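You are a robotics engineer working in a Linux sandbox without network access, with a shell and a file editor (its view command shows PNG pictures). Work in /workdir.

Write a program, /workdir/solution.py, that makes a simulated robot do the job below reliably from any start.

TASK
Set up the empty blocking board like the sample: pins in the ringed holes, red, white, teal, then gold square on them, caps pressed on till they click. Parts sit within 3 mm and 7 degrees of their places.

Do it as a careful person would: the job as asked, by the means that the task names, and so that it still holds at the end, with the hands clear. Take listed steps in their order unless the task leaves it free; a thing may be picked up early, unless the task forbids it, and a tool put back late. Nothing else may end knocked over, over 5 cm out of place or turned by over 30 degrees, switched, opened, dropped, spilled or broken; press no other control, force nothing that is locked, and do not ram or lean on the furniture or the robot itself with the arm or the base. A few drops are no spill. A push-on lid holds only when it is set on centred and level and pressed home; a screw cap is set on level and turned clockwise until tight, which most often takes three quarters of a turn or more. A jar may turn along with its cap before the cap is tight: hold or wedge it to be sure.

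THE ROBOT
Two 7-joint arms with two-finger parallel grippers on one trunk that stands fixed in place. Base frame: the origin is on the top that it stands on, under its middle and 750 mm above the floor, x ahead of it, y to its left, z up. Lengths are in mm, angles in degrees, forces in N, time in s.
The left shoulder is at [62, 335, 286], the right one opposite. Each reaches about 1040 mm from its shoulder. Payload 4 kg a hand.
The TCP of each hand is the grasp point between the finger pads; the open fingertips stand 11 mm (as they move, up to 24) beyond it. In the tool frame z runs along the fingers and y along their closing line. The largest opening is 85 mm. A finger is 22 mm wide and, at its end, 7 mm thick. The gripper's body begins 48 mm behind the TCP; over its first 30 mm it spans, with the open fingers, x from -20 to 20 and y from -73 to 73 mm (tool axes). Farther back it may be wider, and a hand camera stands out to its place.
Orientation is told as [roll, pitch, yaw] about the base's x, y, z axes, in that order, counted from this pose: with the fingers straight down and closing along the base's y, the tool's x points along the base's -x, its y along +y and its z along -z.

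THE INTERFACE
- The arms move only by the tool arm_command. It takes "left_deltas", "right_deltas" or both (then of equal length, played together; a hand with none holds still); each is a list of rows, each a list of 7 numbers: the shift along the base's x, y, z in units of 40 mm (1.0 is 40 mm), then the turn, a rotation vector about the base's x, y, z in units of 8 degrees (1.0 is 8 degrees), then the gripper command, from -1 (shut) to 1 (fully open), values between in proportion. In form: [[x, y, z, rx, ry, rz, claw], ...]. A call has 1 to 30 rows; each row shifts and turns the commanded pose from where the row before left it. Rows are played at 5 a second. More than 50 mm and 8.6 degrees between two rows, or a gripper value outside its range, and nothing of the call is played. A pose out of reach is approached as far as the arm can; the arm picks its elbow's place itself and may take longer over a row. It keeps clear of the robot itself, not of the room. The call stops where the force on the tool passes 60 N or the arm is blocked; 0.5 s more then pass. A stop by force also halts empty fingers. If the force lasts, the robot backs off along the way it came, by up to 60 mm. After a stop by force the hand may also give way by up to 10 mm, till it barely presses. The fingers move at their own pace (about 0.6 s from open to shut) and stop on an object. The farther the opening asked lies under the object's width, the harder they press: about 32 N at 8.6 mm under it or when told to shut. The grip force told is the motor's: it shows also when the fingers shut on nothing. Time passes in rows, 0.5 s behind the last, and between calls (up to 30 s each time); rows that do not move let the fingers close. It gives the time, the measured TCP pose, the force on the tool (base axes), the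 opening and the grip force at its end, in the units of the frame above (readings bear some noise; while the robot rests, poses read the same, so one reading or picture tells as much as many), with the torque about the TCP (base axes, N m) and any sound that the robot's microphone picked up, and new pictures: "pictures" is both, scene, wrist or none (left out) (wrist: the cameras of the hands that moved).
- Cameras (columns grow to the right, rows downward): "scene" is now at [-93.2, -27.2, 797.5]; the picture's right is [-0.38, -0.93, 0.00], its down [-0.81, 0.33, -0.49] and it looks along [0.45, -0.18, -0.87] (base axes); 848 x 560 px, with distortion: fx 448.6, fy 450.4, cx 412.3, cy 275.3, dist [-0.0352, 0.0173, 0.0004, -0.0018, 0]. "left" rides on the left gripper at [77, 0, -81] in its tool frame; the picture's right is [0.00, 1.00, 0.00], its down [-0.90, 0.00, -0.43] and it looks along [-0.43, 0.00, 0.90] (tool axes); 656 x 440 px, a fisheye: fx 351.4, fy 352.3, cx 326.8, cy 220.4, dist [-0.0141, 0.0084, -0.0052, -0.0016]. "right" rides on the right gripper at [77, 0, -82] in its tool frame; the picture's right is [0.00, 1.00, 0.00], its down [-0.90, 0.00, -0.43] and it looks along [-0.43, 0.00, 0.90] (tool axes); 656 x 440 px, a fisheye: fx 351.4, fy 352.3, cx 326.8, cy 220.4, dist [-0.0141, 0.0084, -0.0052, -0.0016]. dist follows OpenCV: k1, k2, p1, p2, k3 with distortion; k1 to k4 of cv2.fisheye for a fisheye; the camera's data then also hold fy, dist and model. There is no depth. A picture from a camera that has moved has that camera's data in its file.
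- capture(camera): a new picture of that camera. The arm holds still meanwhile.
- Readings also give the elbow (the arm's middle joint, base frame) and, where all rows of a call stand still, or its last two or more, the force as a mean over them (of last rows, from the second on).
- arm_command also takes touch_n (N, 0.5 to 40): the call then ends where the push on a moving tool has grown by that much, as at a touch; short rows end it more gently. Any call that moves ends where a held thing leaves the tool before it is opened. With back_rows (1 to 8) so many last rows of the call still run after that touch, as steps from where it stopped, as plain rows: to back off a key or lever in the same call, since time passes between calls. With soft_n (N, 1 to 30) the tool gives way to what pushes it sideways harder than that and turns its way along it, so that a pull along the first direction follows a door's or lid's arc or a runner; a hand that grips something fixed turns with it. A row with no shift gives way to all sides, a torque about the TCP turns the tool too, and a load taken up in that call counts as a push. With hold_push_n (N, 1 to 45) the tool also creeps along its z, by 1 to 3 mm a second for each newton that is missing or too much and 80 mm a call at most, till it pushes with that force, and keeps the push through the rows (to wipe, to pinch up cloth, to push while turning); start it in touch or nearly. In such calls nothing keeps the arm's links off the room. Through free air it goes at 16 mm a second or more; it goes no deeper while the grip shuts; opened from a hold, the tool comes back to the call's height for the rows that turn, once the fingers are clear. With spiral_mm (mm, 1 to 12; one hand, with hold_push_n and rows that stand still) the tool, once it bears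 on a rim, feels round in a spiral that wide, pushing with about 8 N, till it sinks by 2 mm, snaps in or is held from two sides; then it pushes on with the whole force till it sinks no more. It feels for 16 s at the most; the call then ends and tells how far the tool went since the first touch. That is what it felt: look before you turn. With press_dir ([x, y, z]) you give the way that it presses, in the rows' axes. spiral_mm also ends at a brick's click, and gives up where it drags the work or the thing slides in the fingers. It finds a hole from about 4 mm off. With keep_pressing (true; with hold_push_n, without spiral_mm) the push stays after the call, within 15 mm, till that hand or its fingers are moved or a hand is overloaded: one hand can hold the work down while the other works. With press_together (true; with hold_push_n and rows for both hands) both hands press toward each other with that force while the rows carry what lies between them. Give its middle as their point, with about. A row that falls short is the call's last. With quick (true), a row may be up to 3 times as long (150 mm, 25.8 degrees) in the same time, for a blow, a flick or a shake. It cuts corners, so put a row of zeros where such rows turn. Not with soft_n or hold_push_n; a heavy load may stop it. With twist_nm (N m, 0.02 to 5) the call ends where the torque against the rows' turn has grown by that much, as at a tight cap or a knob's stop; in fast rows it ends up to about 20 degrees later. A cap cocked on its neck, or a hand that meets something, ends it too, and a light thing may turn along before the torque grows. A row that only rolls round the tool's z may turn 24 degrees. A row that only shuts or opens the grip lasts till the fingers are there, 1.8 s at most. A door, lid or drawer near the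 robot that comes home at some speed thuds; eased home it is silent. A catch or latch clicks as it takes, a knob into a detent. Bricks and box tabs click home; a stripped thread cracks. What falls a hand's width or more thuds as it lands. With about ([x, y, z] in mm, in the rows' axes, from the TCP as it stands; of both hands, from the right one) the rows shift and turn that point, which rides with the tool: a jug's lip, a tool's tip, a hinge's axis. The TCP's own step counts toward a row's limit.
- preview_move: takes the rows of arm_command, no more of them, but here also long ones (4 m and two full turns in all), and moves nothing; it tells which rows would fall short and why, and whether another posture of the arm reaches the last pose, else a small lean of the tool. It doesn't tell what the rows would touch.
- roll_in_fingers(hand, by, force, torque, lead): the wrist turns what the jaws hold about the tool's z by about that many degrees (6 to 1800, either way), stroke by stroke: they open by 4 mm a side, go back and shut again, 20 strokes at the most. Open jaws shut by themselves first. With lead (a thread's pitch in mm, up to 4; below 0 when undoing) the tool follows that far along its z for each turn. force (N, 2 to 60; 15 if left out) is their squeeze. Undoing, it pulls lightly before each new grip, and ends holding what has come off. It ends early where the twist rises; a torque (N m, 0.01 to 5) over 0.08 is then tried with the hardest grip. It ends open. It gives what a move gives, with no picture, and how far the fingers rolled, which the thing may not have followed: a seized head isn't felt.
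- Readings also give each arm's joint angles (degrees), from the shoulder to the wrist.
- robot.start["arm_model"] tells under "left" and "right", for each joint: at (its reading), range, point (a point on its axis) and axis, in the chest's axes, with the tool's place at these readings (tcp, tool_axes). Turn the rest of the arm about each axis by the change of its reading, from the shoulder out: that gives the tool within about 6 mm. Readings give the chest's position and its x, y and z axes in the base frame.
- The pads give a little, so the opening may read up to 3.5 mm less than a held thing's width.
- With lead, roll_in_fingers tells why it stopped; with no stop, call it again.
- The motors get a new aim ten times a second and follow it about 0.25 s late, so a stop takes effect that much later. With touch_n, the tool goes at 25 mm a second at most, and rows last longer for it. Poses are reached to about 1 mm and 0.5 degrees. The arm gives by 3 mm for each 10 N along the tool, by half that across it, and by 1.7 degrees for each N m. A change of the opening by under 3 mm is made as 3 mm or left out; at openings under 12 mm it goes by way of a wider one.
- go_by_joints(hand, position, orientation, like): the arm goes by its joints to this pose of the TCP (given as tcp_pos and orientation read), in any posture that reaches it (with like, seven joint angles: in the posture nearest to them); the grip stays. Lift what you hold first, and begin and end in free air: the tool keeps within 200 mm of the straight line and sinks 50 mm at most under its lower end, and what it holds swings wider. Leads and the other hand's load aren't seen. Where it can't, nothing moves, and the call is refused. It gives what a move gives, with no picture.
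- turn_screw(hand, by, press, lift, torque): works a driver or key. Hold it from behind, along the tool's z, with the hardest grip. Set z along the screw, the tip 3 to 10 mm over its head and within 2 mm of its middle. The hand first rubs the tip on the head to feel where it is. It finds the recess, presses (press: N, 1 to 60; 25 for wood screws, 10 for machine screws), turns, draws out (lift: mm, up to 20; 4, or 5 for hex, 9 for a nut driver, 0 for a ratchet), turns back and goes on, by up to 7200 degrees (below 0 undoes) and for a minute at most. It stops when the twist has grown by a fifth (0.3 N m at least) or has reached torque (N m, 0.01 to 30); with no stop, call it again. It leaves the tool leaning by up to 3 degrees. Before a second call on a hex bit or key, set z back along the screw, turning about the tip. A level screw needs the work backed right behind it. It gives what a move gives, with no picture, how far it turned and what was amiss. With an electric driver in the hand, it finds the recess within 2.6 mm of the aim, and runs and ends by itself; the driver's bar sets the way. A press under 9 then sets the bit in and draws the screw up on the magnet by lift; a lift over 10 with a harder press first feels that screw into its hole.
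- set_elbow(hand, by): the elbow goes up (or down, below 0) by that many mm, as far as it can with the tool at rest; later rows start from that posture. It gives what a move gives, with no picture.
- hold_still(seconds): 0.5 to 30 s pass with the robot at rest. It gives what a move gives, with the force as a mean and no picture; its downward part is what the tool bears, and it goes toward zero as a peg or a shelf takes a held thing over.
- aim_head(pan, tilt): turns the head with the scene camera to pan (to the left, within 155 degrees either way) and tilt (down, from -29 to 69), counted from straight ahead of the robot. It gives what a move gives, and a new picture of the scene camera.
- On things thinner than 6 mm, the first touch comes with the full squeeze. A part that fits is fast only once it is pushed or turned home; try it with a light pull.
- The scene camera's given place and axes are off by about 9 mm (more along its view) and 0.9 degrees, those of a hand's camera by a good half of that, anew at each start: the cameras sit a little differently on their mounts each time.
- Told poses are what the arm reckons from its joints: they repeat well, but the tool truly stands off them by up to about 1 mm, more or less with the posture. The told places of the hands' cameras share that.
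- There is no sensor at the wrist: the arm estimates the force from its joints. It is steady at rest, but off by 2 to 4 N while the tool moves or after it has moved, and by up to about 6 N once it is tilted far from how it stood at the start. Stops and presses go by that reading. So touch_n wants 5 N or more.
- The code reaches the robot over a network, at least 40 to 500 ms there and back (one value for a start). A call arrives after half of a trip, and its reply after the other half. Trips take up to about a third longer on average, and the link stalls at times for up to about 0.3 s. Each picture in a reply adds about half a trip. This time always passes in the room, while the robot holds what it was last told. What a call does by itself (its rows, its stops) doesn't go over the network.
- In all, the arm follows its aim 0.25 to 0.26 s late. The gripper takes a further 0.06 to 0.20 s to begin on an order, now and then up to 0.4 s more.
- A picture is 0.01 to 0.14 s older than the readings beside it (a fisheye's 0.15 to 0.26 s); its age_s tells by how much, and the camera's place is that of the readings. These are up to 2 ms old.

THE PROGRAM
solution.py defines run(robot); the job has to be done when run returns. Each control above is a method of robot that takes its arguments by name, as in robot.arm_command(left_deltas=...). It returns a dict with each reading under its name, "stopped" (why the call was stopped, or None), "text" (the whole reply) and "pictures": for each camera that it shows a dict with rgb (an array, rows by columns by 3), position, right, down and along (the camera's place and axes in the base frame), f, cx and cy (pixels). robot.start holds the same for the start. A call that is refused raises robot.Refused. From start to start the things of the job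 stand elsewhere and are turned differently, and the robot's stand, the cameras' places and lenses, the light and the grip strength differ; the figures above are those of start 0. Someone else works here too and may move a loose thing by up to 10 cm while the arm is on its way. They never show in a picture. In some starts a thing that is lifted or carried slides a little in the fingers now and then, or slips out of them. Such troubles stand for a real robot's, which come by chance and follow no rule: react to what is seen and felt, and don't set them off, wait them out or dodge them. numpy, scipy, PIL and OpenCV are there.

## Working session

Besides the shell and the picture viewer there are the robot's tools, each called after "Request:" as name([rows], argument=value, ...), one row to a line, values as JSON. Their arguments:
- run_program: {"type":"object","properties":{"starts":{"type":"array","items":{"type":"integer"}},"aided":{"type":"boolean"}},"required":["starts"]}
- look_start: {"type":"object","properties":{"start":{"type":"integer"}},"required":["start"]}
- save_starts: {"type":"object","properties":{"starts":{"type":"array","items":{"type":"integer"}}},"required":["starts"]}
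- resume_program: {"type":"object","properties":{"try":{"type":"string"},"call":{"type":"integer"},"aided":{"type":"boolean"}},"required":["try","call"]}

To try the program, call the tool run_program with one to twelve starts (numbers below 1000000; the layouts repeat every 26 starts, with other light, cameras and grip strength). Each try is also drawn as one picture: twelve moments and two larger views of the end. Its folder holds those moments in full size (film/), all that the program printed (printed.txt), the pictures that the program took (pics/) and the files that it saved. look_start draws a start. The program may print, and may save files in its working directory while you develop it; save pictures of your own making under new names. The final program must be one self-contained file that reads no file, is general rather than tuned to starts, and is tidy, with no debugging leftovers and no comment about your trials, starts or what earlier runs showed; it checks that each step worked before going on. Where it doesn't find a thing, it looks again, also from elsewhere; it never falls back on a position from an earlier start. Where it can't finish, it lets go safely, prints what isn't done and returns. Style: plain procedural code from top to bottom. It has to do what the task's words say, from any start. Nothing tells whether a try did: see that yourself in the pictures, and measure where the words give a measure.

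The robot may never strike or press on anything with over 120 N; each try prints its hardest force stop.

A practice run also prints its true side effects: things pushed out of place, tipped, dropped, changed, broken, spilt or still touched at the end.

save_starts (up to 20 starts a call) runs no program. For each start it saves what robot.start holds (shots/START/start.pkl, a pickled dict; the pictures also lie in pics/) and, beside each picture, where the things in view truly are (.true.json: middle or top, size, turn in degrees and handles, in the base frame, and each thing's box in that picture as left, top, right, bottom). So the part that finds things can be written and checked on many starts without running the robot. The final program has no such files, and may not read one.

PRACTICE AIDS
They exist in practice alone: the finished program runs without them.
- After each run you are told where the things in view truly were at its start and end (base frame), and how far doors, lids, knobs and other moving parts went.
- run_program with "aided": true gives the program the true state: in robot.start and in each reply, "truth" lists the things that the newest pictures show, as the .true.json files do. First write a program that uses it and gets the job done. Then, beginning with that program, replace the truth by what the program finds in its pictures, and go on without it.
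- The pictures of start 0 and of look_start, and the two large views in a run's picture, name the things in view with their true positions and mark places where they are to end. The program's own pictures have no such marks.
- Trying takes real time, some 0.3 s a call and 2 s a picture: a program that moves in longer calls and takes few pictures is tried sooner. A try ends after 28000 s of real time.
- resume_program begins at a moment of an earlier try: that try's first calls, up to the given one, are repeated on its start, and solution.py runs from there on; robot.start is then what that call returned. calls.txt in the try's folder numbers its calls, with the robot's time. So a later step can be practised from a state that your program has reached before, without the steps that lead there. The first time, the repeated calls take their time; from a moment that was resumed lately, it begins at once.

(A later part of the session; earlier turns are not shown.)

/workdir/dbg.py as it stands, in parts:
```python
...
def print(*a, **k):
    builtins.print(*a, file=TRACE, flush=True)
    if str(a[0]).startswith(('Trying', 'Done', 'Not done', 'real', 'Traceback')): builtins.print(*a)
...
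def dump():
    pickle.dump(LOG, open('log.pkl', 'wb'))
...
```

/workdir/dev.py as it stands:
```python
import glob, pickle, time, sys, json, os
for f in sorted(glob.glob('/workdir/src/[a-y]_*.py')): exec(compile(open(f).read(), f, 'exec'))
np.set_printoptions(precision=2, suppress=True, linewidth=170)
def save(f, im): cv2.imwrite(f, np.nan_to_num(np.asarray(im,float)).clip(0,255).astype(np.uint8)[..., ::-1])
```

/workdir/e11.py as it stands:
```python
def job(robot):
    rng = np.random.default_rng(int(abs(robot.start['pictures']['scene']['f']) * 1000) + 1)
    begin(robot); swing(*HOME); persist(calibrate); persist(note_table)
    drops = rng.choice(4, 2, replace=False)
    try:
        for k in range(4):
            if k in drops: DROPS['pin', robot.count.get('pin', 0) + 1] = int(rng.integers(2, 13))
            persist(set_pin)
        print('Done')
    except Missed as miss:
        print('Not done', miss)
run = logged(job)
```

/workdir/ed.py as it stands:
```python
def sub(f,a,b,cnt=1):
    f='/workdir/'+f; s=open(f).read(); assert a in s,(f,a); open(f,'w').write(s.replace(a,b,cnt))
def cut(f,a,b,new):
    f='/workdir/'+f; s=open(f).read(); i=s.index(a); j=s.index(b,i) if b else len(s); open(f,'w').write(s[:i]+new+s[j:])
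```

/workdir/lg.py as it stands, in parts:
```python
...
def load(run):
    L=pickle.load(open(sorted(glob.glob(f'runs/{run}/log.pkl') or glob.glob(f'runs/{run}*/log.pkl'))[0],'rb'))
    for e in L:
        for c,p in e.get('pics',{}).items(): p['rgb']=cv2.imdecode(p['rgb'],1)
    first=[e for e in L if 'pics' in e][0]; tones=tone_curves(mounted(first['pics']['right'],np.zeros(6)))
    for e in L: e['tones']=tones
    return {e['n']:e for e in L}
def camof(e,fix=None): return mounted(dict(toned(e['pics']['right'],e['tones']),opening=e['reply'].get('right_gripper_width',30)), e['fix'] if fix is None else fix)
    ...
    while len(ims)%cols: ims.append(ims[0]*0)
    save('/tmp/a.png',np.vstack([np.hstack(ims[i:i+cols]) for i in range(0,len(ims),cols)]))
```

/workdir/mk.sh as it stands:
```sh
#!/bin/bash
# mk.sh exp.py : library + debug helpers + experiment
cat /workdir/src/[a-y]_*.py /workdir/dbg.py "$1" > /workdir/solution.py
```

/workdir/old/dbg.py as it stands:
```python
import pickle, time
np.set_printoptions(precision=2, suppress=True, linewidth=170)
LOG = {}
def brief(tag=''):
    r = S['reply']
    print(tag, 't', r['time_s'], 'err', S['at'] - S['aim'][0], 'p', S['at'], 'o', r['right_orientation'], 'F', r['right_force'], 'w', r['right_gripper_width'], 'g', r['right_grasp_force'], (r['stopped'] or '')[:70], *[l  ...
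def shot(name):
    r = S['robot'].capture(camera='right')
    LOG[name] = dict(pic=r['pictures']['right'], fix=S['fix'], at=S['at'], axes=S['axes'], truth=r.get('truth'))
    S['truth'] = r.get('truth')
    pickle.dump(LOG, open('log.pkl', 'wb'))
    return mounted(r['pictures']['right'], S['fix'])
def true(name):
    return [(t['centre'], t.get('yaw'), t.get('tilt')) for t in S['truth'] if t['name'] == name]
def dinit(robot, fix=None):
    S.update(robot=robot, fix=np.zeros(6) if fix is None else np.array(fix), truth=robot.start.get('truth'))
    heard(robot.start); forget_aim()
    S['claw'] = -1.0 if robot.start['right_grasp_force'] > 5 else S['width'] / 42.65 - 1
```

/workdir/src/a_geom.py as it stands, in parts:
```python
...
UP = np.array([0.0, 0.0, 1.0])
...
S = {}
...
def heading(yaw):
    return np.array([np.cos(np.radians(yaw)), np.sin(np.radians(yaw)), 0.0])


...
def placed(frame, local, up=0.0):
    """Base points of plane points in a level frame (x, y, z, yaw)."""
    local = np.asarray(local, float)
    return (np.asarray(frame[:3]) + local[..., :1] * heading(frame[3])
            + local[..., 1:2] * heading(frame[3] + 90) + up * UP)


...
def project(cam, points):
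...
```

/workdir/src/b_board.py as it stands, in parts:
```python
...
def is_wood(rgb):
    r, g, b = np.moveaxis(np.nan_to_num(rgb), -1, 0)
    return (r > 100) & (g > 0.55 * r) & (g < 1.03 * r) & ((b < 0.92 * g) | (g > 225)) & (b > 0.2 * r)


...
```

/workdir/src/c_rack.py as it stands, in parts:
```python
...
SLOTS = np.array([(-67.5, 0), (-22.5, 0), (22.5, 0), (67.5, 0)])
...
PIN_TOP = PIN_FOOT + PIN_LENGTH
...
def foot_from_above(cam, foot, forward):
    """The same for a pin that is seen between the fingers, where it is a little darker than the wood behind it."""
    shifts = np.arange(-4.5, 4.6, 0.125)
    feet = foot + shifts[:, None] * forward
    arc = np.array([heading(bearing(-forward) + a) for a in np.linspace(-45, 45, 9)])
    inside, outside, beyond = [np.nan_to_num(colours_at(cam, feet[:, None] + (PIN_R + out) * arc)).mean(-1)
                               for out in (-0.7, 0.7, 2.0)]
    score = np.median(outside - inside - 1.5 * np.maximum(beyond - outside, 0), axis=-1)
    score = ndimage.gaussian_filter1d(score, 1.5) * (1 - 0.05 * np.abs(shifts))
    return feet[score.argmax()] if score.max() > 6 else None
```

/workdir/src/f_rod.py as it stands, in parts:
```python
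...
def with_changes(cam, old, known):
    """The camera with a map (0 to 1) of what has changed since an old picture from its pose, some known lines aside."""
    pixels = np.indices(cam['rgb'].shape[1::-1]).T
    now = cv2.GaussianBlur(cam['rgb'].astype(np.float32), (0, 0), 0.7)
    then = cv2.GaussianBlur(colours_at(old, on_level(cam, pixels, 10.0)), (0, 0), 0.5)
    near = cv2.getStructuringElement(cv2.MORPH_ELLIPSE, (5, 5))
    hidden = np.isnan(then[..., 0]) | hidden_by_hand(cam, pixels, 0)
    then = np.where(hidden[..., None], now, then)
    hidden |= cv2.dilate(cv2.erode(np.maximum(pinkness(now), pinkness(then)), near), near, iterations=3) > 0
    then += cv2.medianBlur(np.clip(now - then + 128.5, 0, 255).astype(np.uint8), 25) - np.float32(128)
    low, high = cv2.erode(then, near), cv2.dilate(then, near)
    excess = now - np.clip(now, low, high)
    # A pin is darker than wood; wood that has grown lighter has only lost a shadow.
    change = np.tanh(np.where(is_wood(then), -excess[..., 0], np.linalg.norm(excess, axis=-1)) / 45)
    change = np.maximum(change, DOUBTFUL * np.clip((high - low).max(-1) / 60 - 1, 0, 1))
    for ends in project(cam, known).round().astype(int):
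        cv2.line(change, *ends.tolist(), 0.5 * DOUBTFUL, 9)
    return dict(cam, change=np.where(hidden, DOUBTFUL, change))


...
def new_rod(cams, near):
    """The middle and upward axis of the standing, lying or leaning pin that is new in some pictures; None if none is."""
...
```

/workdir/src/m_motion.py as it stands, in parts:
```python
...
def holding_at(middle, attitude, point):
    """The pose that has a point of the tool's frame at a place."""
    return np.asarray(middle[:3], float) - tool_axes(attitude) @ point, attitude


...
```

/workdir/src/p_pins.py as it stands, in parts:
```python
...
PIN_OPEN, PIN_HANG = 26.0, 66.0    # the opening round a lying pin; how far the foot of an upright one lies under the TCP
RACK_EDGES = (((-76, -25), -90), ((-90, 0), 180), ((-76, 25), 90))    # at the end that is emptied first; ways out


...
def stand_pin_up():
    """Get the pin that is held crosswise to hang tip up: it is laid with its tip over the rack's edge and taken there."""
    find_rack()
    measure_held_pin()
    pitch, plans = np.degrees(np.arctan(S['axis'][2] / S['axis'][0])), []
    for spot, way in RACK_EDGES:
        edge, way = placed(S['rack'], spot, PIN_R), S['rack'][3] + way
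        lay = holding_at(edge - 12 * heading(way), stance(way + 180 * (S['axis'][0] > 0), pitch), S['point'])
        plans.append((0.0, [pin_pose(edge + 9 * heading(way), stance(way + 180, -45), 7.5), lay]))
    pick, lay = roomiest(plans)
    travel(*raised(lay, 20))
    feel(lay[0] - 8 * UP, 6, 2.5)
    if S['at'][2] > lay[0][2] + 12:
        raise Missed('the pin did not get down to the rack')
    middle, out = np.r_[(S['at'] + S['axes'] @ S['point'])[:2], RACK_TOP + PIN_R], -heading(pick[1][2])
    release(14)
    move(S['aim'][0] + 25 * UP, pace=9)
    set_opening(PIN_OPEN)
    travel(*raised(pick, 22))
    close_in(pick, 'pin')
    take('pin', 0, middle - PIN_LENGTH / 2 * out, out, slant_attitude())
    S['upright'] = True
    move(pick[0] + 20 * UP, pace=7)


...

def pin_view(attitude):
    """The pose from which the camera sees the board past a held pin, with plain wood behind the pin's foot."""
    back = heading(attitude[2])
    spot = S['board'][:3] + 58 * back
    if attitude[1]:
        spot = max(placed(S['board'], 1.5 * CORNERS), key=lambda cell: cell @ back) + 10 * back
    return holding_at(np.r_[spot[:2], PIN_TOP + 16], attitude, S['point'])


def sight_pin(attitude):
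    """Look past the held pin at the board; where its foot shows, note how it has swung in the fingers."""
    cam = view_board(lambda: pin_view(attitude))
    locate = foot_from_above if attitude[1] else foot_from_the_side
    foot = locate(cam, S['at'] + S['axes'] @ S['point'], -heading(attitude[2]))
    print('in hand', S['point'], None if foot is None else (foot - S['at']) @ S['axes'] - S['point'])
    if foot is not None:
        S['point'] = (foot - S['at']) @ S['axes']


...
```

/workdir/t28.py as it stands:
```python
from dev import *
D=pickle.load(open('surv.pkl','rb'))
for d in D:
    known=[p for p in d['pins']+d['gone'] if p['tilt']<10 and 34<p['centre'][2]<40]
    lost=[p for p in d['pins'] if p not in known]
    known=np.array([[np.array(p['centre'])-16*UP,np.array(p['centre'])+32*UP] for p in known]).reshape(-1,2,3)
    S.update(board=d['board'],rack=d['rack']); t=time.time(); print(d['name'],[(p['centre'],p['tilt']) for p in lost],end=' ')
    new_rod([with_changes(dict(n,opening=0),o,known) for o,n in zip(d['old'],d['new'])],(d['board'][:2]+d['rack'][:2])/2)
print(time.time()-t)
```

View /tmp/b.png

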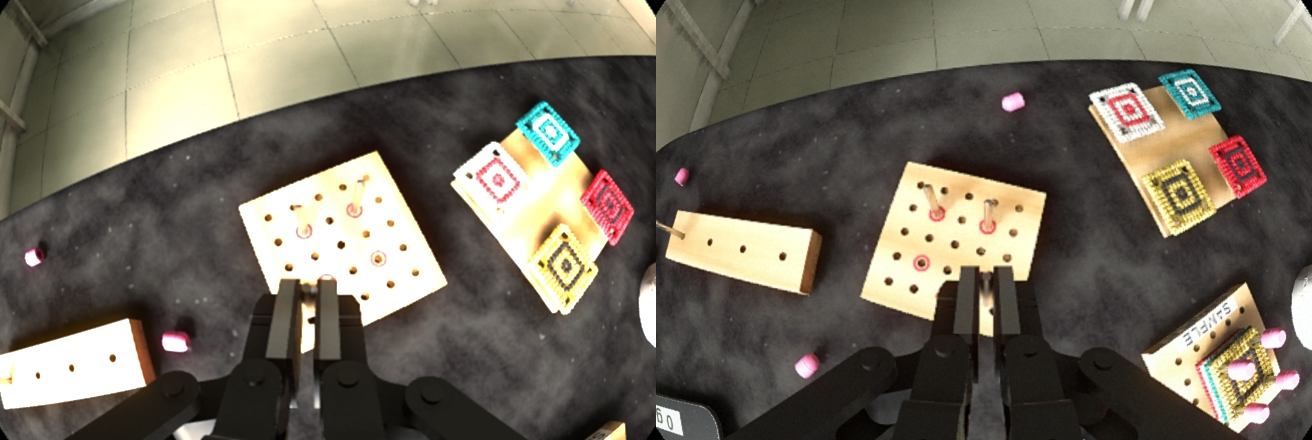

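```bash
cd /workdir; python - <<'E'
import pickle
from dev import *
out=pickle.load(open('slant2.pkl','rb'))
for name,c,foot,fw in out[::2]:
    d=c['eye']-foot
    print(name, foot[2].round(1), 'back',(-d@fw).round(1),'side',(d@np.cross(UP,fw)).round(1),'up',d[2].round(1))
E
grep -n "in hand\|thread\|Trying\|depth" runs/029_start524/trace.txt | head -60
```

```text
029_start230:215 86.4 back 12.7 side -5.3 up 164.6
029_start230:448 85.8 back 14.4 side -5.4 up 165.5
029_start512:159 85.9 back 18.3 side -2.6 up 173.1
029_start512:283 85.4 back 19.4 side -2.9 up 173.1
029_start513:184 86.7 back 16.2 side 2.1 up 157.3
029_start521:155 86.5 back 20.7 side -0.1 up 174.2
029_start521:258 85.7 back 21.0 side -0.0 up 175.1
029_start523:127 85.6 back 18.6 side -1.1 up 170.8
029_start523:252 86.3 back 19.9 side -0.7 up 170.8
029_start524:197 86.2 back 17.9 side -0.6 up 182.8
029_start526:147 85.7 back 26.7 side 4.5 up 179.9
029_start526:301 86.3 back 26.8 side 4.3 up 179.6
029_start527:234 86.2 back 24.3 side -6.9 up 166.9
029_start532:156 86.4 back 15.5 side -0.1 up 158.2
51:in hand [-0.2 -0.  66.2] [-0.25 -0.62 -0.  ]
58:in hand [-0.45 -0.63 66.52] [ 0. -0.  0.]
60:  #76 job/set_pin/thread t 120.1 [443.4, -203.8, 100.7] [0.1, 0.2, 120.3] F [-0.4, 0.1, 1.3] w 6.0 29.3 J [10, 30, -11, 111, 9, 40, -86]   
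61:  #77 thread/feel/push t 123.0 [443.5, -203.3, 79.7] [0.1, 0.2, 120.4] F [0.7, 1.0, -0.2] w 6.0 28.5 J [11, 32, -10, 112, 10, 36, -87]   
62:thread [0. 0.] False -8.382237516774254 
65:depth -0.4180303091447115
76:Trying again: the pin is not in the hand.
88:in hand [-0.16 -0.   65.6 ] [-0.62 -0.5  -0.  ]
95:in hand [-0.78 -0.5  65.93] [-0.   -0.12 -0.  ]
97:  #114 job/set_pin/thread t 168.6 [405.8, -204.2, 100.6] [0.0, 0.1, 120.4] F [0.0, 1.3, 0.9] w 6.0 29.3 J [11, 26, -11, 118, 9, 36, -88]   
98:  #115 thread/feel/push t 171.4 [406.2, -203.7, 79.3] [0.0, 0.1, 120.4] F [-0.9, 0.6, 1.4] w 6.0 29.2 J [12, 29, -10, 119, 9, 32, -89]   
99:thread [0. 0.] False -8.258897904159497 
102:depth -0.4337286478452711
114:Trying again: the pin is not in the hand.
172:in hand [-32.29   0.    56.28] [2.47 0.   2.47]
179:in hand [-29.92   0.    58.86] [ 0. -0.  0.]
181:  #206 job/set_pin/thread t 322.6 [433.1, -147.4, 97.4] [0.2, 44.9, 122.7] F [1.1, -0.4, 1.2] w 6.0 29.5 J [78, 48, 35, 107, 24, 48, -126]   
182:  #207 thread/feel/push t 325.3 [432.9, -146.9, 84.9] [0.2, 44.8, 122.7] F [0.9, -0.5, 0.4] w 6.0 29.3 J [78, 50, 35, 107, 23, 46, -126] stopped in row 10 (right hand): the force on the tool changed by as much as was asked; the  
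183:  #208 thread/feel/push t 326.6 [432.9, -146.6, 84.9] [0.2, 44.9, 122.7] F [-0.1, 0.2, 1.2] w 6.0 29.5 J [78, 50, 35, 107, 23, 46, -126] stopped in row 3 (right hand): the force on the tool changed by as much as was asked; the   
184:thread [0. 0.] True 0.18139787841363386 
185:  #209 job/set_pin/thread t 327.7 [433.4, -148.0, 97.8] [0.2, 44.8, 122.6] F [0.9, 0.2, -0.4] w 6.0 29.9 J [78, 48, 35, 107, 24, 48, -125]   
188:in hand [-29.92   0.    58.86] [-0.44 -0.   -0.44]
190:  #214 job/set_pin/thread t 333.5 [433.9, -148.3, 97.2] [-0.1, 45.1, 122.4] F [1.3, -1.2, 0.3] w 6.0 29.5 J [78, 48, 36, 107, 23, 48, -125]   
191:  #215 thread/feel/push t 336.1 [434.1, -148.0, 84.6] [-0.1, 45.2, 122.4] F [0.4, -0.7, 2.2] w 6.0 30.0 J [78, 50, 35, 107, 23, 46, -126] stopped in row 10 (right hand): the force on the tool changed by as much as was asked; the  
192:  #216 thread/feel/push t 337.4 [434.0, -147.8, 84.6] [-0.1, 45.1, 122.4] F [0.1, 0.8, 1.0] w 6.0 29.5 J [78, 50, 35, 107, 23, 46, -126] stopped in row 3 (right hand): the force on the tool changed by as much as was asked; the   
193:thread [0. 0.] True -0.08448794451734898 
194:  #217 job/set_pin/thread t 338.4 [433.7, -148.4, 97.1] [-0.1, 45.1, 122.4] F [0.9, -0.8, -0.4] w 6.0 29.7 J [78, 48, 36, 107, 23, 48, -125]   
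197:in hand [-30.36   0.    58.42] [ 0.18 -0.    0.18]
199:  #222 job/set_pin/thread t 344.1 [434.6, -148.4, 97.9] [-0.2, 45.0, 122.4] F [0.4, 0.2, 0.2] w 6.0 29.7 J [79, 48, 36, 108, 23, 47, -125]   
200:  #223 thread/feel/push t 346.8 [434.8, -148.4, 84.4] [-0.2, 45.0, 122.4] F [0.1, -0.5, 0.1] w 6.0 29.5 J [78, 50, 36, 108, 22, 46, -125] stopped in row 10 (right hand): the force on the tool changed by as much as was asked; the  
201:  #224 thread/feel/push t 348.1 [434.7, -148.3, 84.4] [-0.2, 45.0, 122.4] F [0.6, 0.0, 0.7] w 6.0 30.0 J [78, 50, 36, 108, 22, 46, -125] stopped in row 3 (right hand): the force on the tool changed by as much as was asked; the   
202:thread [0. 0.] True -0.7651248458707016 
203:  #225 job/set_pin/thread t 349.1 [434.6, -148.3, 98.1] [-0.2, 44.9, 122.4] F [1.7, -0.2, 0.4] w 6.0 29.3 J [79, 48, 36, 108, 22, 47, -124]   
206:in hand [-30.18   0.    58.59] [-0.09  0.   -0.09]
208:  #230 job/set_pin/thread t 354.8 [433.6, -146.6, 98.3] [-0.2, 45.0, 122.4] F [-0.1, 0.2, -1.0] w 6.0 28.9 J [79, 48, 37, 107, 22, 47, -124]   
209:  #231 thread/feel/push t 357.4 [433.7, -146.5, 84.5] [-0.2, 45.0, 122.4] F [-0.3, -1.1, 1.5] w 6.0 28.9 J [79, 50, 37, 107, 22, 46, -125] stopped in row 10 (right hand): the force on the tool changed by as much as was asked; the  
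210:  #232 thread/feel/push t 358.7 [433.6, -146.3, 84.6] [-0.2, 44.9, 122.4] F [0.7, 0.1, 1.0] w 6.0 29.9 J [79, 50, 37, 108, 22, 46, -125] stopped in row 3 (right hand): the force on the tool changed by as much as was asked; the   
211:thread [0. 0.] True -0.4505892440423338 
212:  #233 job/set_pin/thread t 359.7 [434.2, -146.5, 98.2] [-0.2, 45.0, 122.4] F [0.4, -0.6, 0.6] w 6.0 29.2 J [79, 48, 37, 107, 22, 47, -124]   
215:in hand [-30.27   0.    58.5 ] [-0.09  0.   -0.09]
217:  #238 job/set_pin/thread t 365.4 [432.3, -148.4, 97.5] [0.4, 45.2, 122.8] F [1.8, 0.3, -0.5] w 6.0 29.8 J [80, 49, 38, 107, 21, 47, -123]   
218:  #239 thread/feel/push t 368.0 [432.9, -148.0, 84.6] [0.4, 45.2, 122.8] F [1.4, -0.2, 1.7] w 6.0 29.1 J [79, 50, 37, 107, 21, 46, -124] stopped in row 10 (right hand): the force on the tool changed by as much as was asked; the  
219:  #240 thread/feel/push t 369.4 [432.8, -147.8, 84.6] [0.4, 45.2, 122.8] F [1.5, 0.1, 1.5] w 6.0 29.3 J [79, 50, 37, 107, 21, 46, -124] stopped in row 3 (right hand): the force on the tool changed by as much as was asked; the   
220:thread [0. 0.] True -0.3369084977218222 
221:  #241 job/set_pin/thread t 370.4 [432.3, -147.9, 97.8] [0.3, 45.2, 122.7] F [1.6, 1.2, -0.3] w 6.0 28.9 J [80, 49, 38, 107, 21, 47, -123]   
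224:in hand [-30.36   0.    58.42] [0.09 0.   0.09]
226:  #246 job/set_pin/thread t 376.1 [433.8, -149.5, 97.7] [0.2, 45.0, 122.8] F [0.5, -0.4, 0.4] w 6.0 28.9 J [80, 49, 38, 108, 21, 47, -123]   
227:  #247 thread/feel/push t 378.8 [433.8, -149.6, 84.5] [0.2, 45.0, 122.8] F [2.0, -0.7, 0.5] w 6.0 29.4 J [79, 50, 38, 108, 20, 45, -123] stopped in row 10 (right hand): the force on the tool changed by as much as was asked; the  
228:  #248 thread/feel/push t 380.1 [433.8, -149.5, 84.5] [0.2, 45.0, 122.8] F [1.0, 0.3, 0.2] w 6.0 29.4 J [79, 50, 38, 108, 20, 45, -123] stopped in row 3 (right hand): the force on the tool changed by as much as was asked; the   
229:thread [0. 0.] True -0.2996465095171317 
230:  #249 job/set_pin/thread t 381.1 [433.7, -149.6, 97.2] [0.2, 45.0, 122.8] F [0.0, 0.7, -1.0] w 6.0 29.5 J [80, 49, 38, 108, 21, 47, -122]   
231:Trying again: the pin did not go into its hole.
235:in hand [-30.27   0.    58.5 ] [-0.18 -0.   -0.18]
242:in hand [-30.55   0.    58.43] [-0.  0.  0.]
244:  #262 job/set_pin/thread t 396.4 [433.3, -148.7, 98.3] [-0.1, 44.9, 122.4] F [1.3, 0.6, -0.4] w 6.0 29.5 J [80, 49, 39, 108, 20, 46, -122]   
245:  #263 thread/feel/push t 399.0 [433.8, -148.6, 84.6] [-0.1, 44.9, 122.4] F [0.9, -0.4, 1.7] w 6.0 29.6 J [80, 51, 39, 108, 19, 45, -122] stopped in row 10 (right hand): the force on the tool changed by as much as was asked; the  
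246:  #264 thread/feel/push t 400.2 [433.7, -148.5, 84.6] [-0.1, 44.9, 122.4] F [0.3, -1.0, 1.8] w 6.0 29.0 J [80, 51, 39, 108, 19, 45, -122] stopped in row 3 (right hand): the force on the tool changed by as much as was asked; the   
247:thread [0. 0.] True -0.5033960375650395 
248:  #265 job/set_pin/thread t 401.3 [433.5, -148.7, 98.5] [-0.2, 44.9, 122.4] F [-0.8, -0.3, 0.1] w 6.0 29.5 J [81, 49, 40, 108, 20, 46, -122]   
251:in hand [-30.55   0.    58.43] [ 0. -0.  0.]
```

```bash
cd /workdir; cat > p1.py <<'E'
from ed import *
sub('src/p_pins.py','''RACK_EDGES = (((-76, -25), -90), ((-90, 0), 180), ((-76, 25), 90))    # at the end that is emptied first; ways out
''','''BOARD_EDGES = np.array([(along * 55, aside * 28.5)[::way] for along in (-1, 1) for aside in (-1, 1) for way in (-1, 1)])
''')
sub('src/p_pins.py','''    pitch, plans = np.degrees(np.arctan(S['axis'][2] / S['axis'][0])), []
    for spot, way in RACK_EDGES:
''','''    pitch, plans = np.degrees(np.arctan(S['axis'][2] / S['axis'][0])), []
    emptied = (-76, -45, 0, 45)[:5 - len(S['open'])]
    for spot, way in [((-90, 0), 180)] + [((x, 25 * side), 90 * side) for x in emptied for side in (-1, 1)]:
''')
cut('src/p_pins.py','def pin_view(','def sight_pin','''def pin_view(attitude):
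    """The pose from which the camera sees the board past a held pin, with plain wood behind the pin's foot.

    A pin that is seen from above has to mirror the dark table, so it hangs over the board's edge."""
    back = heading(attitude[2])
    if attitude[1]:
        edge = max(placed(S['board'], BOARD_EDGES), key=lambda spot: spot @ back)
        return holding_at(edge - 4 * back + 100 * UP, attitude, S['point'])
    return holding_at(np.r_[(S['board'][:3] + 58 * back)[:2], PIN_TOP + 16], attitude, S['point'])


''')
sub('src/c_rack.py','where it is a little darker than the wood behind it','where it is darker than the wood behind it')
sub('src/c_rack.py','score.max() > 6 else','score.max() > 20 else')
E
python p1.py; grep -n "rod\|Trying\|find_loose_pin/look\|note_table/look" runs/029_start514/trace.txt | grep -v travel | head -60
```

```text
30:  #41 capture job/note_table/look
32:  #45 capture job/note_table/look
34:  #49 capture job/note_table/look
37:  #53 capture job/note_table/look
102:Trying again: the pin is not in the hand.
111:  #131 capture take_loose_pin/find_loose_pin/look
113:  #134 capture take_loose_pin/find_loose_pin/look
115:  #137 capture take_loose_pin/find_loose_pin/look
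118:  #140 capture take_loose_pin/find_loose_pin/look
119:rod 1.0040437704436012 [424.91 -84.11   3.     1.     0.08   0.  ]
153:Trying again: the fingers did not get round the pin.
165:  #193 capture take_loose_pin/find_loose_pin/look
167:  #196 capture take_loose_pin/find_loose_pin/look
169:  #199 capture take_loose_pin/find_loose_pin/look
172:  #202 capture take_loose_pin/find_loose_pin/look
173:rod 0.6229515843360793 [461.33 -90.52  27.02   0.23   0.08  -0.97]
178:Trying again: the pin was not found.
189:  #221 capture take_loose_pin/find_loose_pin/look
191:  #224 capture take_loose_pin/find_loose_pin/look
193:  #227 capture take_loose_pin/find_loose_pin/look
196:  #230 capture take_loose_pin/find_loose_pin/look
197:rod 0.6247713957965125 [461.14 -90.17  27.07   0.23   0.06  -0.97]
202:Trying again: the pin was not found.
213:  #249 capture take_loose_pin/find_loose_pin/look
215:  #252 capture take_loose_pin/find_loose_pin/look
217:  #255 capture take_loose_pin/find_loose_pin/look
220:  #258 capture take_loose_pin/find_loose_pin/look
221:rod 0.6268256714415351 [461.43 -90.56  27.13   0.22   0.07  -0.97]
```

```bash
cd /workdir; cat dev.py | head -30; cat > t30.py <<'E'
from lg import *
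L=load('029_start514')
st=L[202]['state']; S.update(board=st['board'],rack=st['rack'])
old=[dict(camof(L[k]),opening=0) for k in (41,45,49,53)]
new=[dict(camof(L[k]),opening=0) for k in (193,196,199,202)]
pins=[t for t in L[202]['reply']['truth'] if 'pin' in t['name']]
for p in pins: print(p)
done=[p for p in pins if p.get('tilt',0)<10 and abs(p['centre'][2]-38)<1.5]
feet=np.vstack([np.array([p['centre'] for p in done])-16*UP, placed(S['rack'],SLOTS[:len(done)+1])])
known=feet[:,None]+[0*UP,48*UP]
cams=[with_changes(n,o,known) for n,o in zip(new,old)]
r=new_rod(cams,(S['board'][:2]+S['rack'][:2])/2)
rows=[]
for c in cams:
    p=project(c,np.array([470,-100,23.])).astype(int)
    sl=np.s_[max(p[1]-50,0):max(p[1]-50,0)+100,p[0]-50:p[0]+50]
    a=cv2.resize(c['rgb'][sl],None,fx=3.3,fy=3.3); b=cv2.resize(np.repeat((255*c['change'].clip(0,1))[...,None],3,-1).astype(np.uint8)[sl],None,fx=3.3,fy=3.3)
    o=cv2.resize(old[len(rows)]['rgb'][sl],None,fx=3.3,fy=3.3)
    rows.append(np.vstack([o,a,b]))
save('/tmp/a.png',np.hstack(rows))
pickle.dump((cams,S['board'],S['rack']),open('r514.pkl','wb'))
E
python t30.py
```

```text
import glob, pickle, time, sys, json, os
for f in sorted(glob.glob('/workdir/src/[a-y]_*.py')): exec(compile(open(f).read(), f, 'exec'))
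np.set_printoptions(precision=2, suppress=True, linewidth=170)
def save(f, im): cv2.imwrite(f, np.nan_to_num(np.asarray(im,float)).clip(0,255).astype(np.uint8)[..., ::-1])
{'name': 'blocking pin', 'centre': [377.0, -177.0, 38.0], 'size': [6.0, 6.0, 64.0], 'yaw': 35.0, 'tilt': 0, 'foot_top_z': [6.0, 70.0]}
{'name': 'blocking pin', 'centre': [397.0, -145.0, 38.0], 'size': [6.0, 6.0, 64.0], 'yaw': 35.0, 'tilt': 0, 'foot_top_z': [6.0, 70.0]}
{'name': 'blocking pin', 'centre': [476.0, -110.0, 23.0], 'size': [6.0, 6.0, 64.0], 'yaw': 35.0, 'tilt': 90, 'foot_top_z': [19.0, 26.0]}
{'name': 'blocking pin', 'centre': [603.0, -39.0, 36.0], 'size': [6.0, 6.0, 64.0], 'yaw': 34.0, 'tilt': 0, 'foot_top_z': [4.0, 68.0]}
{'name': 'pin cap', 'centre': [318.0, -32.0, 7.0], 'size': [14.0, 14.0, 17.0], 'yaw': 7.0, 'tilt': 90, 'foot_top_z': [0.0, 14.0]}
{'name': 'pin cap', 'centre': [610.0, -172.0, 7.0], 'size': [14.0, 14.0, 17.0], 'yaw': -85.0, 'tilt': 90, 'foot_top_z': [0.0, 14.0]}
{'name': 'pin cap', 'centre': [463.0, -252.0, 7.0], 'size': [14.0, 14.0, 17.0], 'yaw': 36.0, 'tilt': 90, 'foot_top_z': [0.0, 14.0]}
{'name': 'pin cap', 'centre': [518.0, -203.0, 7.0], 'size': [14.0, 14.0, 17.0], 'yaw': 94.0, 'tilt': 90, 'foot_top_z': [0.0, 14.0]}
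{'name': 'pin rack', 'centre': [547.0, -78.0, 10.0], 'size': [180.0, 50.0, 20.0], 'yaw': 34.0, 'tilt': 0, 'foot_top_z': [0.0, 20.0]}
rod 0.622688083030913 [461.14 -90.33  27.08   0.22   0.09  -0.97]
```

View /tmp/a.png

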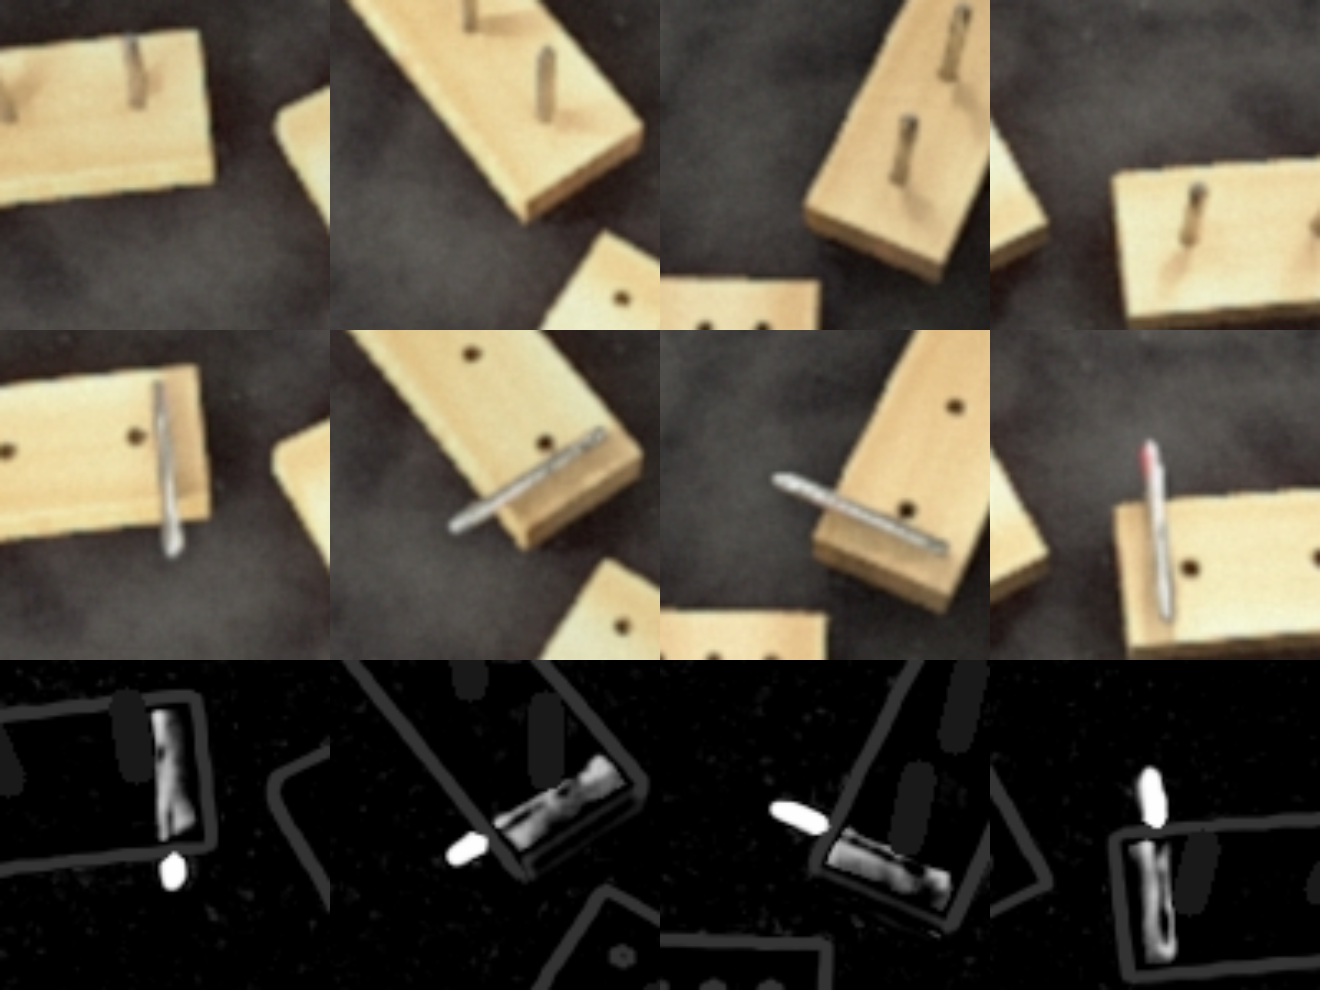

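```bash
cd /workdir; python t28.py > /tmp/before.txt; cat > p1.py <<'E'
from ed import *
sub('src/f_rod.py','''    # A pin is darker than wood; wood that has grown lighter has only lost a shadow.
    change = np.tanh(np.where(is_wood(then), -excess[..., 0], np.linalg.norm(excess, axis=-1)) / 45)
''','''    # A pin is darker or greyer than wood; wood that has grown lighter has only lost a shadow.
    greyer = cv2.erode(then[..., 0] - then[..., 2], near) - (now[..., 0] - now[..., 2])
    change = np.tanh(np.where(is_wood(then), np.maximum(-excess[..., 0], 1.5 * greyer), np.linalg.norm(excess, axis=-1)) / 45)
''')
E
python p1.py; python t30.py | tail -1; python t28.py > /tmp/after.txt; cat /tmp/before.txt /tmp/after.txt; grep -n "def is_wood" -A4 src/*.py
```

```text
rod 0.7484738455178965 [ 475.23 -108.7    23.      0.55   -0.83    0.  ]
230:72 [] rod 0.25973189668735963 [ 248.65 -321.06   32.      0.      0.      1.  ]
230:96 [([423.0, -132.0, 3.0], 90)] rod 0.9905725673479577 [ 423.59 -130.43    3.     -0.78   -0.62    0.  ]
230:147 [([469.0, -123.0, 3.0], 90)] rod 0.7300062022994267 [ 468.44 -119.65    3.      0.05   -1.      0.  ]
513:72 [([339.0, -206.0, 3.0], 90)] rod 0.9262143415222364 [ 339.06 -204.71    3.      0.69   -0.72    0.  ]
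513:96 [([488.0, -114.0, 3.0], 90)] rod 0.9986497113956214 [ 486.37 -111.97    3.     -0.67   -0.74    0.  ]
513:147 [([383.0, -242.0, 54.0], 0)] rod 0.5726881277823008 [ 379.94 -238.92   54.      0.      0.      1.  ]
527:99 [([399.0, -123.0, 3.0], 90)] rod 0.9856896486988567 [ 398.88 -120.31    3.     -0.73   -0.68    0.  ]
527:123 [([351.0, -183.0, 54.0], 0)] rod 0.8507505996769854 [ 348.76 -180.14   54.      0.      0.      1.  ]
527:147 [([324.0, -210.0, 3.0], 90), ([300.0, -225.0, 3.0], 90)] rod 0.808550823723633 [ 299.01 -221.28    3.      0.43    0.9     0.  ]
528:102 [([445.0, -196.0, 3.0], 90)] rod 0.7901282827688418 [ 445.85 -195.55    3.     -0.66    0.75    0.  ]
528:126 [([386.0, -70.0, 3.0], 90)] rod 1.011015744056919 [385.33 -67.22   3.     1.     0.06   0.  ]
528:150 [([345.0, -71.0, 3.0], 90)] rod 0.8927062299496751 [342.23 -66.59   3.    -0.78   0.62   0.  ]
529:72 [([430.0, -83.0, 3.0], 90)] rod 0.9886469474636166 [429.8  -81.72   3.    -0.96  -0.28   0.  ]
529:95 [] rod 0.24441416479521982 [ 264.76 -374.29   32.      0.      0.      1.  ]
529:146 [([267.0, -128.0, 3.0], 90)] rod 0.6221014054960143 [ 266.18 -128.94    3.      0.41    0.91    0.  ]
530:100 [([336.0, -157.0, 3.0], 90)] rod 0.8815362680530932 [ 333.66 -154.81    3.     -0.69    0.73    0.  ]
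530:124 [([453.0, -130.0, 3.0], 90)] rod 0.7559720384217583 [ 450.22 -128.3     3.      0.34   -0.94    0.  ]
530:148 [([432.0, -114.0, 7.0], 98)] rod 0.8102991005274415 [ 431.23 -113.73    9.74    0.72    0.66    0.19]
531:73 [([360.0, -202.0, 3.0], 90)] rod 0.9829903168742395 [ 360.75 -201.38    3.      0.93   -0.38    0.  ]
531:97 [([459.0, -142.0, 14.0], 113)] rod 0.8656928813254505 [ 455.9  -146.03   10.79    0.59    0.66    0.46]
531:148 [([342.0, -170.0, 6.0], 96)] rod 0.49016305808561017 [ 346.38 -181.13   32.      0.      0.      1.  ]
532:72 [([392.0, -69.0, 3.0], 90)] rod 0.7878486876306117 [396.11 -71.19   3.     0.87  -0.49   0.  ]
532:96 [([350.0, -132.0, 25.0], 90)] rod 0.7492366151584477 [ 352.36 -133.11   25.      0.89    0.47    0.  ]
532:147 [([316.0, -142.0, 54.0], 0)] rod 0.5130719097365495 [ 314.28 -142.95   54.      0.      0.      1.  ]
533:72 [] rod 0.25300099648798585 [ 290.48 -359.75   32.      0.      0.      1.  ]
533:123 [([449.0, -115.0, 3.0], 90)] rod 0.9903996410500568 [ 447.8  -113.57    3.      0.58    0.81    0.  ]
533:147 [] rod 0.2724834505497019 [ 292.15 -360.05   32.      0.      0.      1.  ]
534:71 [([364.0, -94.0, 25.0], 90)] rod 0.8701715265199281 [363.81 -97.45  25.    -0.78  -0.63   0.  ]
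534:95 [] rod 0.237705217572159 [169.42 117.83  32.     0.     0.     1.  ]
534:145 [] rod 0.3545514966952239 [ 411.97 -153.51   38.      0.      0.      1.  ]
535:98 [([305.0, -138.0, 3.0], 90)] rod 0.61713795439802 [ 302.17 -134.92    3.      0.99   -0.11    0.  ]
535:122 [([308.0, -135.0, 3.0], 90)] rod 0.3924289552035344 [ 312.76 -130.88    3.      1.     -0.06    0.  ]
535:146 [([304.0, -149.0, 3.0], 90), ([307.0, -95.0, 3.0], 90)] rod 0.6041364526005162 [307.01 -91.78   3.     0.96   0.27   0.  ]
536:117 [([462.0, -129.0, 3.0], 90)] rod 0.9517341804731665 [ 461.14 -129.83    3.     -0.17   -0.99    0.  ]
536:144 [([584.0, -164.0, 3.0], 90)] rod 0.8932920415846413 [ 581.92 -161.16    3.      0.59   -0.81    0.  ]
536:168 [([475.0, -127.0, 6.0], 84)] rod 0.8545941601644068 [ 475.39 -126.78    8.32   -0.78   -0.62    0.11]
6.220909357070923
230:72 [] rod 0.2883380541214376 [ 249.3  -320.98   32.      0.      0.      1.  ]
230:96 [([423.0, -132.0, 3.0], 90)] rod 0.9905654273176239 [ 423.63 -130.38    3.      0.78    0.63    0.  ]
230:147 [([469.0, -123.0, 3.0], 90)] rod 0.7298652137429886 [ 468.44 -119.66    3.      0.05   -1.      0.  ]
513:72 [([339.0, -206.0, 3.0], 90)] rod 0.9262143415222364 [ 339.06 -204.71    3.      0.69   -0.72    0.  ]
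513:96 [([488.0, -114.0, 3.0], 90)] rod 0.9986320827456292 [ 486.44 -111.8     3.      0.67    0.74    0.  ]
513:147 [([383.0, -242.0, 54.0], 0)] rod 0.608162454955288 [ 380.39 -238.45   54.      0.      0.      1.  ]
527:99 [([399.0, -123.0, 3.0], 90)] rod 0.9857073812267128 [ 398.86 -120.34    3.     -0.73   -0.68    0.  ]
527:123 [([351.0, -183.0, 54.0], 0)] rod 0.8571446970173779 [ 348.78 -180.16   54.      0.      0.      1.  ]
527:147 [([324.0, -210.0, 3.0], 90), ([300.0, -225.0, 3.0], 90)] rod 0.8084045789262024 [ 299.03 -221.28    3.      0.43    0.9     0.  ]
528:102 [([445.0, -196.0, 3.0], 90)] rod 0.7900773969663186 [ 445.85 -195.59    3.      0.67   -0.75    0.  ]
528:126 [([386.0, -70.0, 3.0], 90)] rod 1.011015744056919 [385.33 -67.22   3.     1.     0.06   0.  ]
528:150 [([345.0, -71.0, 3.0], 90)] rod 0.8928014079880178 [342.24 -66.57   3.    -0.78   0.62   0.  ]
529:72 [([430.0, -83.0, 3.0], 90)] rod 0.9885967120798227 [429.88 -81.69   3.     0.96   0.28   0.  ]
529:95 [] rod 0.24444327500138907 [ 264.67 -374.33   32.      0.      0.      1.  ]
529:146 [([267.0, -128.0, 3.0], 90)] rod 0.6221014054960143 [ 266.18 -128.94    3.      0.41    0.91    0.  ]
530:100 [([336.0, -157.0, 3.0], 90)] rod 0.8813927211295429 [ 333.68 -154.81    3.      0.69   -0.73    0.  ]
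530:124 [([453.0, -130.0, 3.0], 90)] rod 0.755981686661997 [ 450.27 -128.33    3.      0.35   -0.94    0.  ]
530:148 [([432.0, -114.0, 7.0], 98)] rod 0.8061990278850774 [ 431.25 -113.66    9.62   -0.73   -0.66   -0.2 ]
531:73 [([360.0, -202.0, 3.0], 90)] rod 0.9829903168742395 [ 360.75 -201.38    3.      0.93   -0.38    0.  ]
531:97 [([459.0, -142.0, 14.0], 113)] rod 0.9157057922202237 [ 458.36 -143.91   11.44   -0.63   -0.66   -0.41]
531:148 [([342.0, -170.0, 6.0], 96)] rod 0.49016305808561017 [ 346.38 -181.13   32.      0.      0.      1.  ]
532:72 [([392.0, -69.0, 3.0], 90)] rod 0.787787549499249 [396.13 -71.17   3.     0.87  -0.49   0.  ]
532:96 [([350.0, -132.0, 25.0], 90)] rod 0.8063017178385239 [ 352.02 -132.69   25.     -0.89   -0.46    0.  ]
532:147 [([316.0, -142.0, 54.0], 0)] rod 0.5130719097365495 [ 314.28 -142.95   54.      0.      0.      1.  ]
533:72 [] rod 0.25300099648798585 [ 290.48 -359.75   32.      0.      0.      1.  ]
533:123 [([449.0, -115.0, 3.0], 90)] rod 0.990259228201021 [ 447.81 -113.51    3.      0.58    0.81    0.  ]
533:147 [] rod 0.2724834505497019 [ 292.15 -360.05   32.      0.      0.      1.  ]
534:71 [([364.0, -94.0, 25.0], 90)] rod 0.8916096631966526 [363.5  -96.7   25.     0.76   0.65   0.  ]
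534:95 [] rod 0.2513098792801097 [505.16   6.2   38.     0.     0.     1.  ]
534:145 [] rod 0.3794150254573195 [ 411.89 -155.27   38.      0.      0.      1.  ]
535:98 [([305.0, -138.0, 3.0], 90)] rod 0.618070569869029 [ 302.17 -134.9     3.     -0.99    0.12    0.  ]
535:122 [([308.0, -135.0, 3.0], 90)] rod 0.392738937325886 [ 312.85 -130.87    3.     -1.      0.06    0.  ]
535:146 [([304.0, -149.0, 3.0], 90), ([307.0, -95.0, 3.0], 90)] rod 0.604241801510472 [307.08 -91.82   3.     0.96   0.27   0.  ]
536:117 [([462.0, -129.0, 3.0], 90)] rod 0.9518065229690558 [ 461.13 -129.81    3.      0.16    0.99    0.  ]
536:144 [([584.0, -164.0, 3.0], 90)] rod 0.8930599291297412 [ 581.88 -161.08    3.     -0.59    0.81    0.  ]
536:168 [([475.0, -127.0, 6.0], 84)] rod 0.8793677165137967 [ 475.53 -126.28    3.     -0.79   -0.61    0.  ]
9.328802108764648
src/b_board.py:5:def is_wood(rgb):
src/b_board.py-6-    r, g, b = np.moveaxis(np.nan_to_num(rgb), -1, 0)
src/b_board.py-7-    return (r > 100) & (g > 0.55 * r) & (g < 1.03 * r) & ((b < 0.92 * g) | (g > 225)) & (b > 0.2 * r)
src/b_board.py-8-
src/b_board.py-9-
```

View /tmp/a.png

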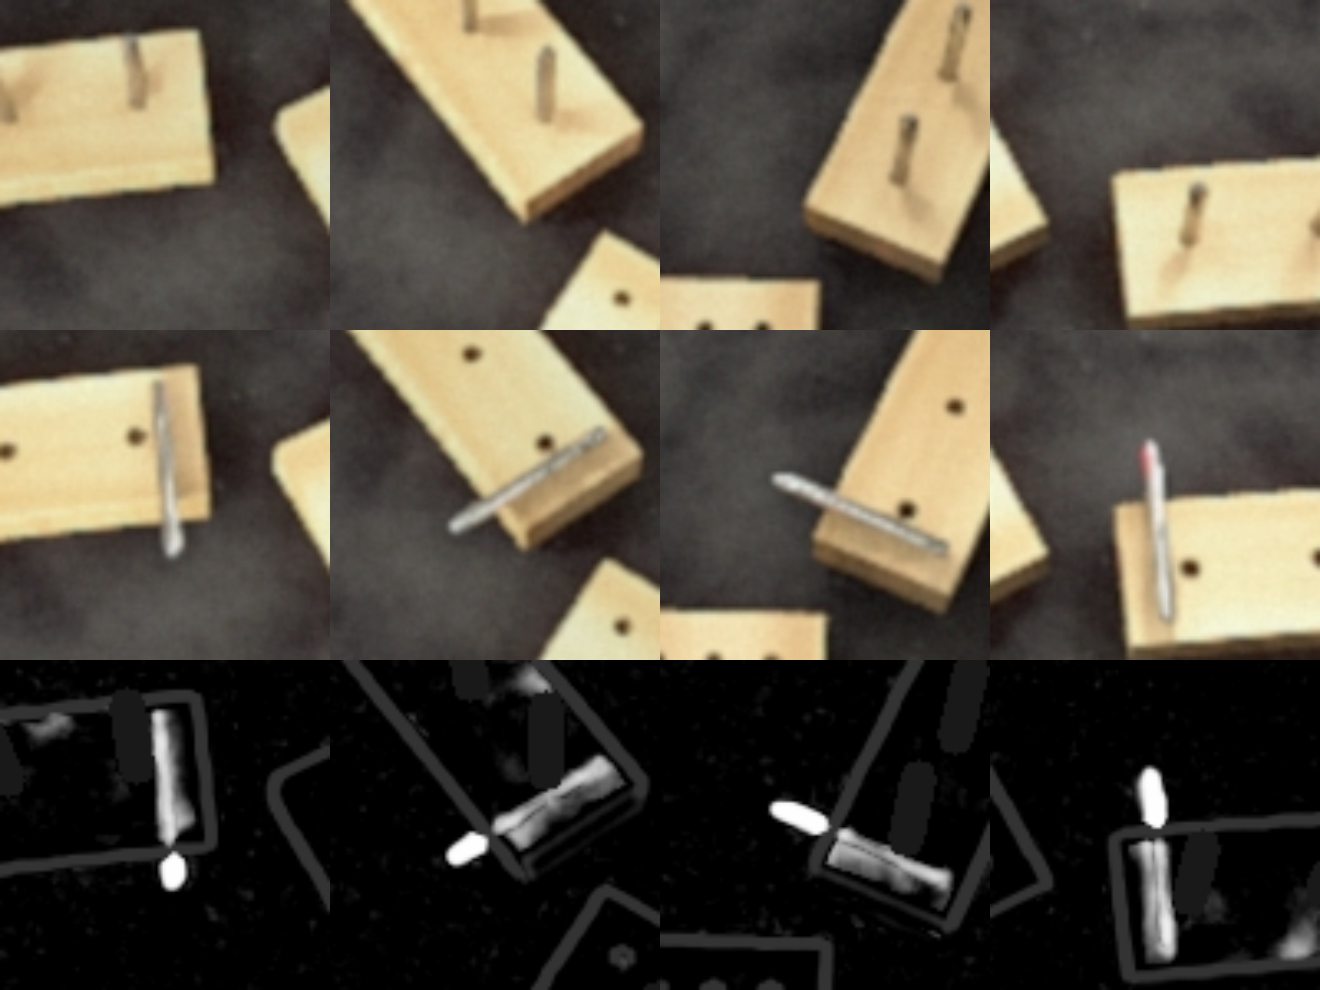

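```bash
cd /workdir; ./mk.sh e11.py; python -c "
import ast;ast.parse(open('solution.py').read())"; python -c "
from dev import *
print(BOARD_EDGES)"
```

```text
[[-28.5 -55. ]
 [-55.  -28.5]
 [ 28.5 -55. ]
 [-55.   28.5]
 [-28.5  55. ]
 [ 55.  -28.5]
 [ 28.5  55. ]
 [ 55.   28.5]]
```

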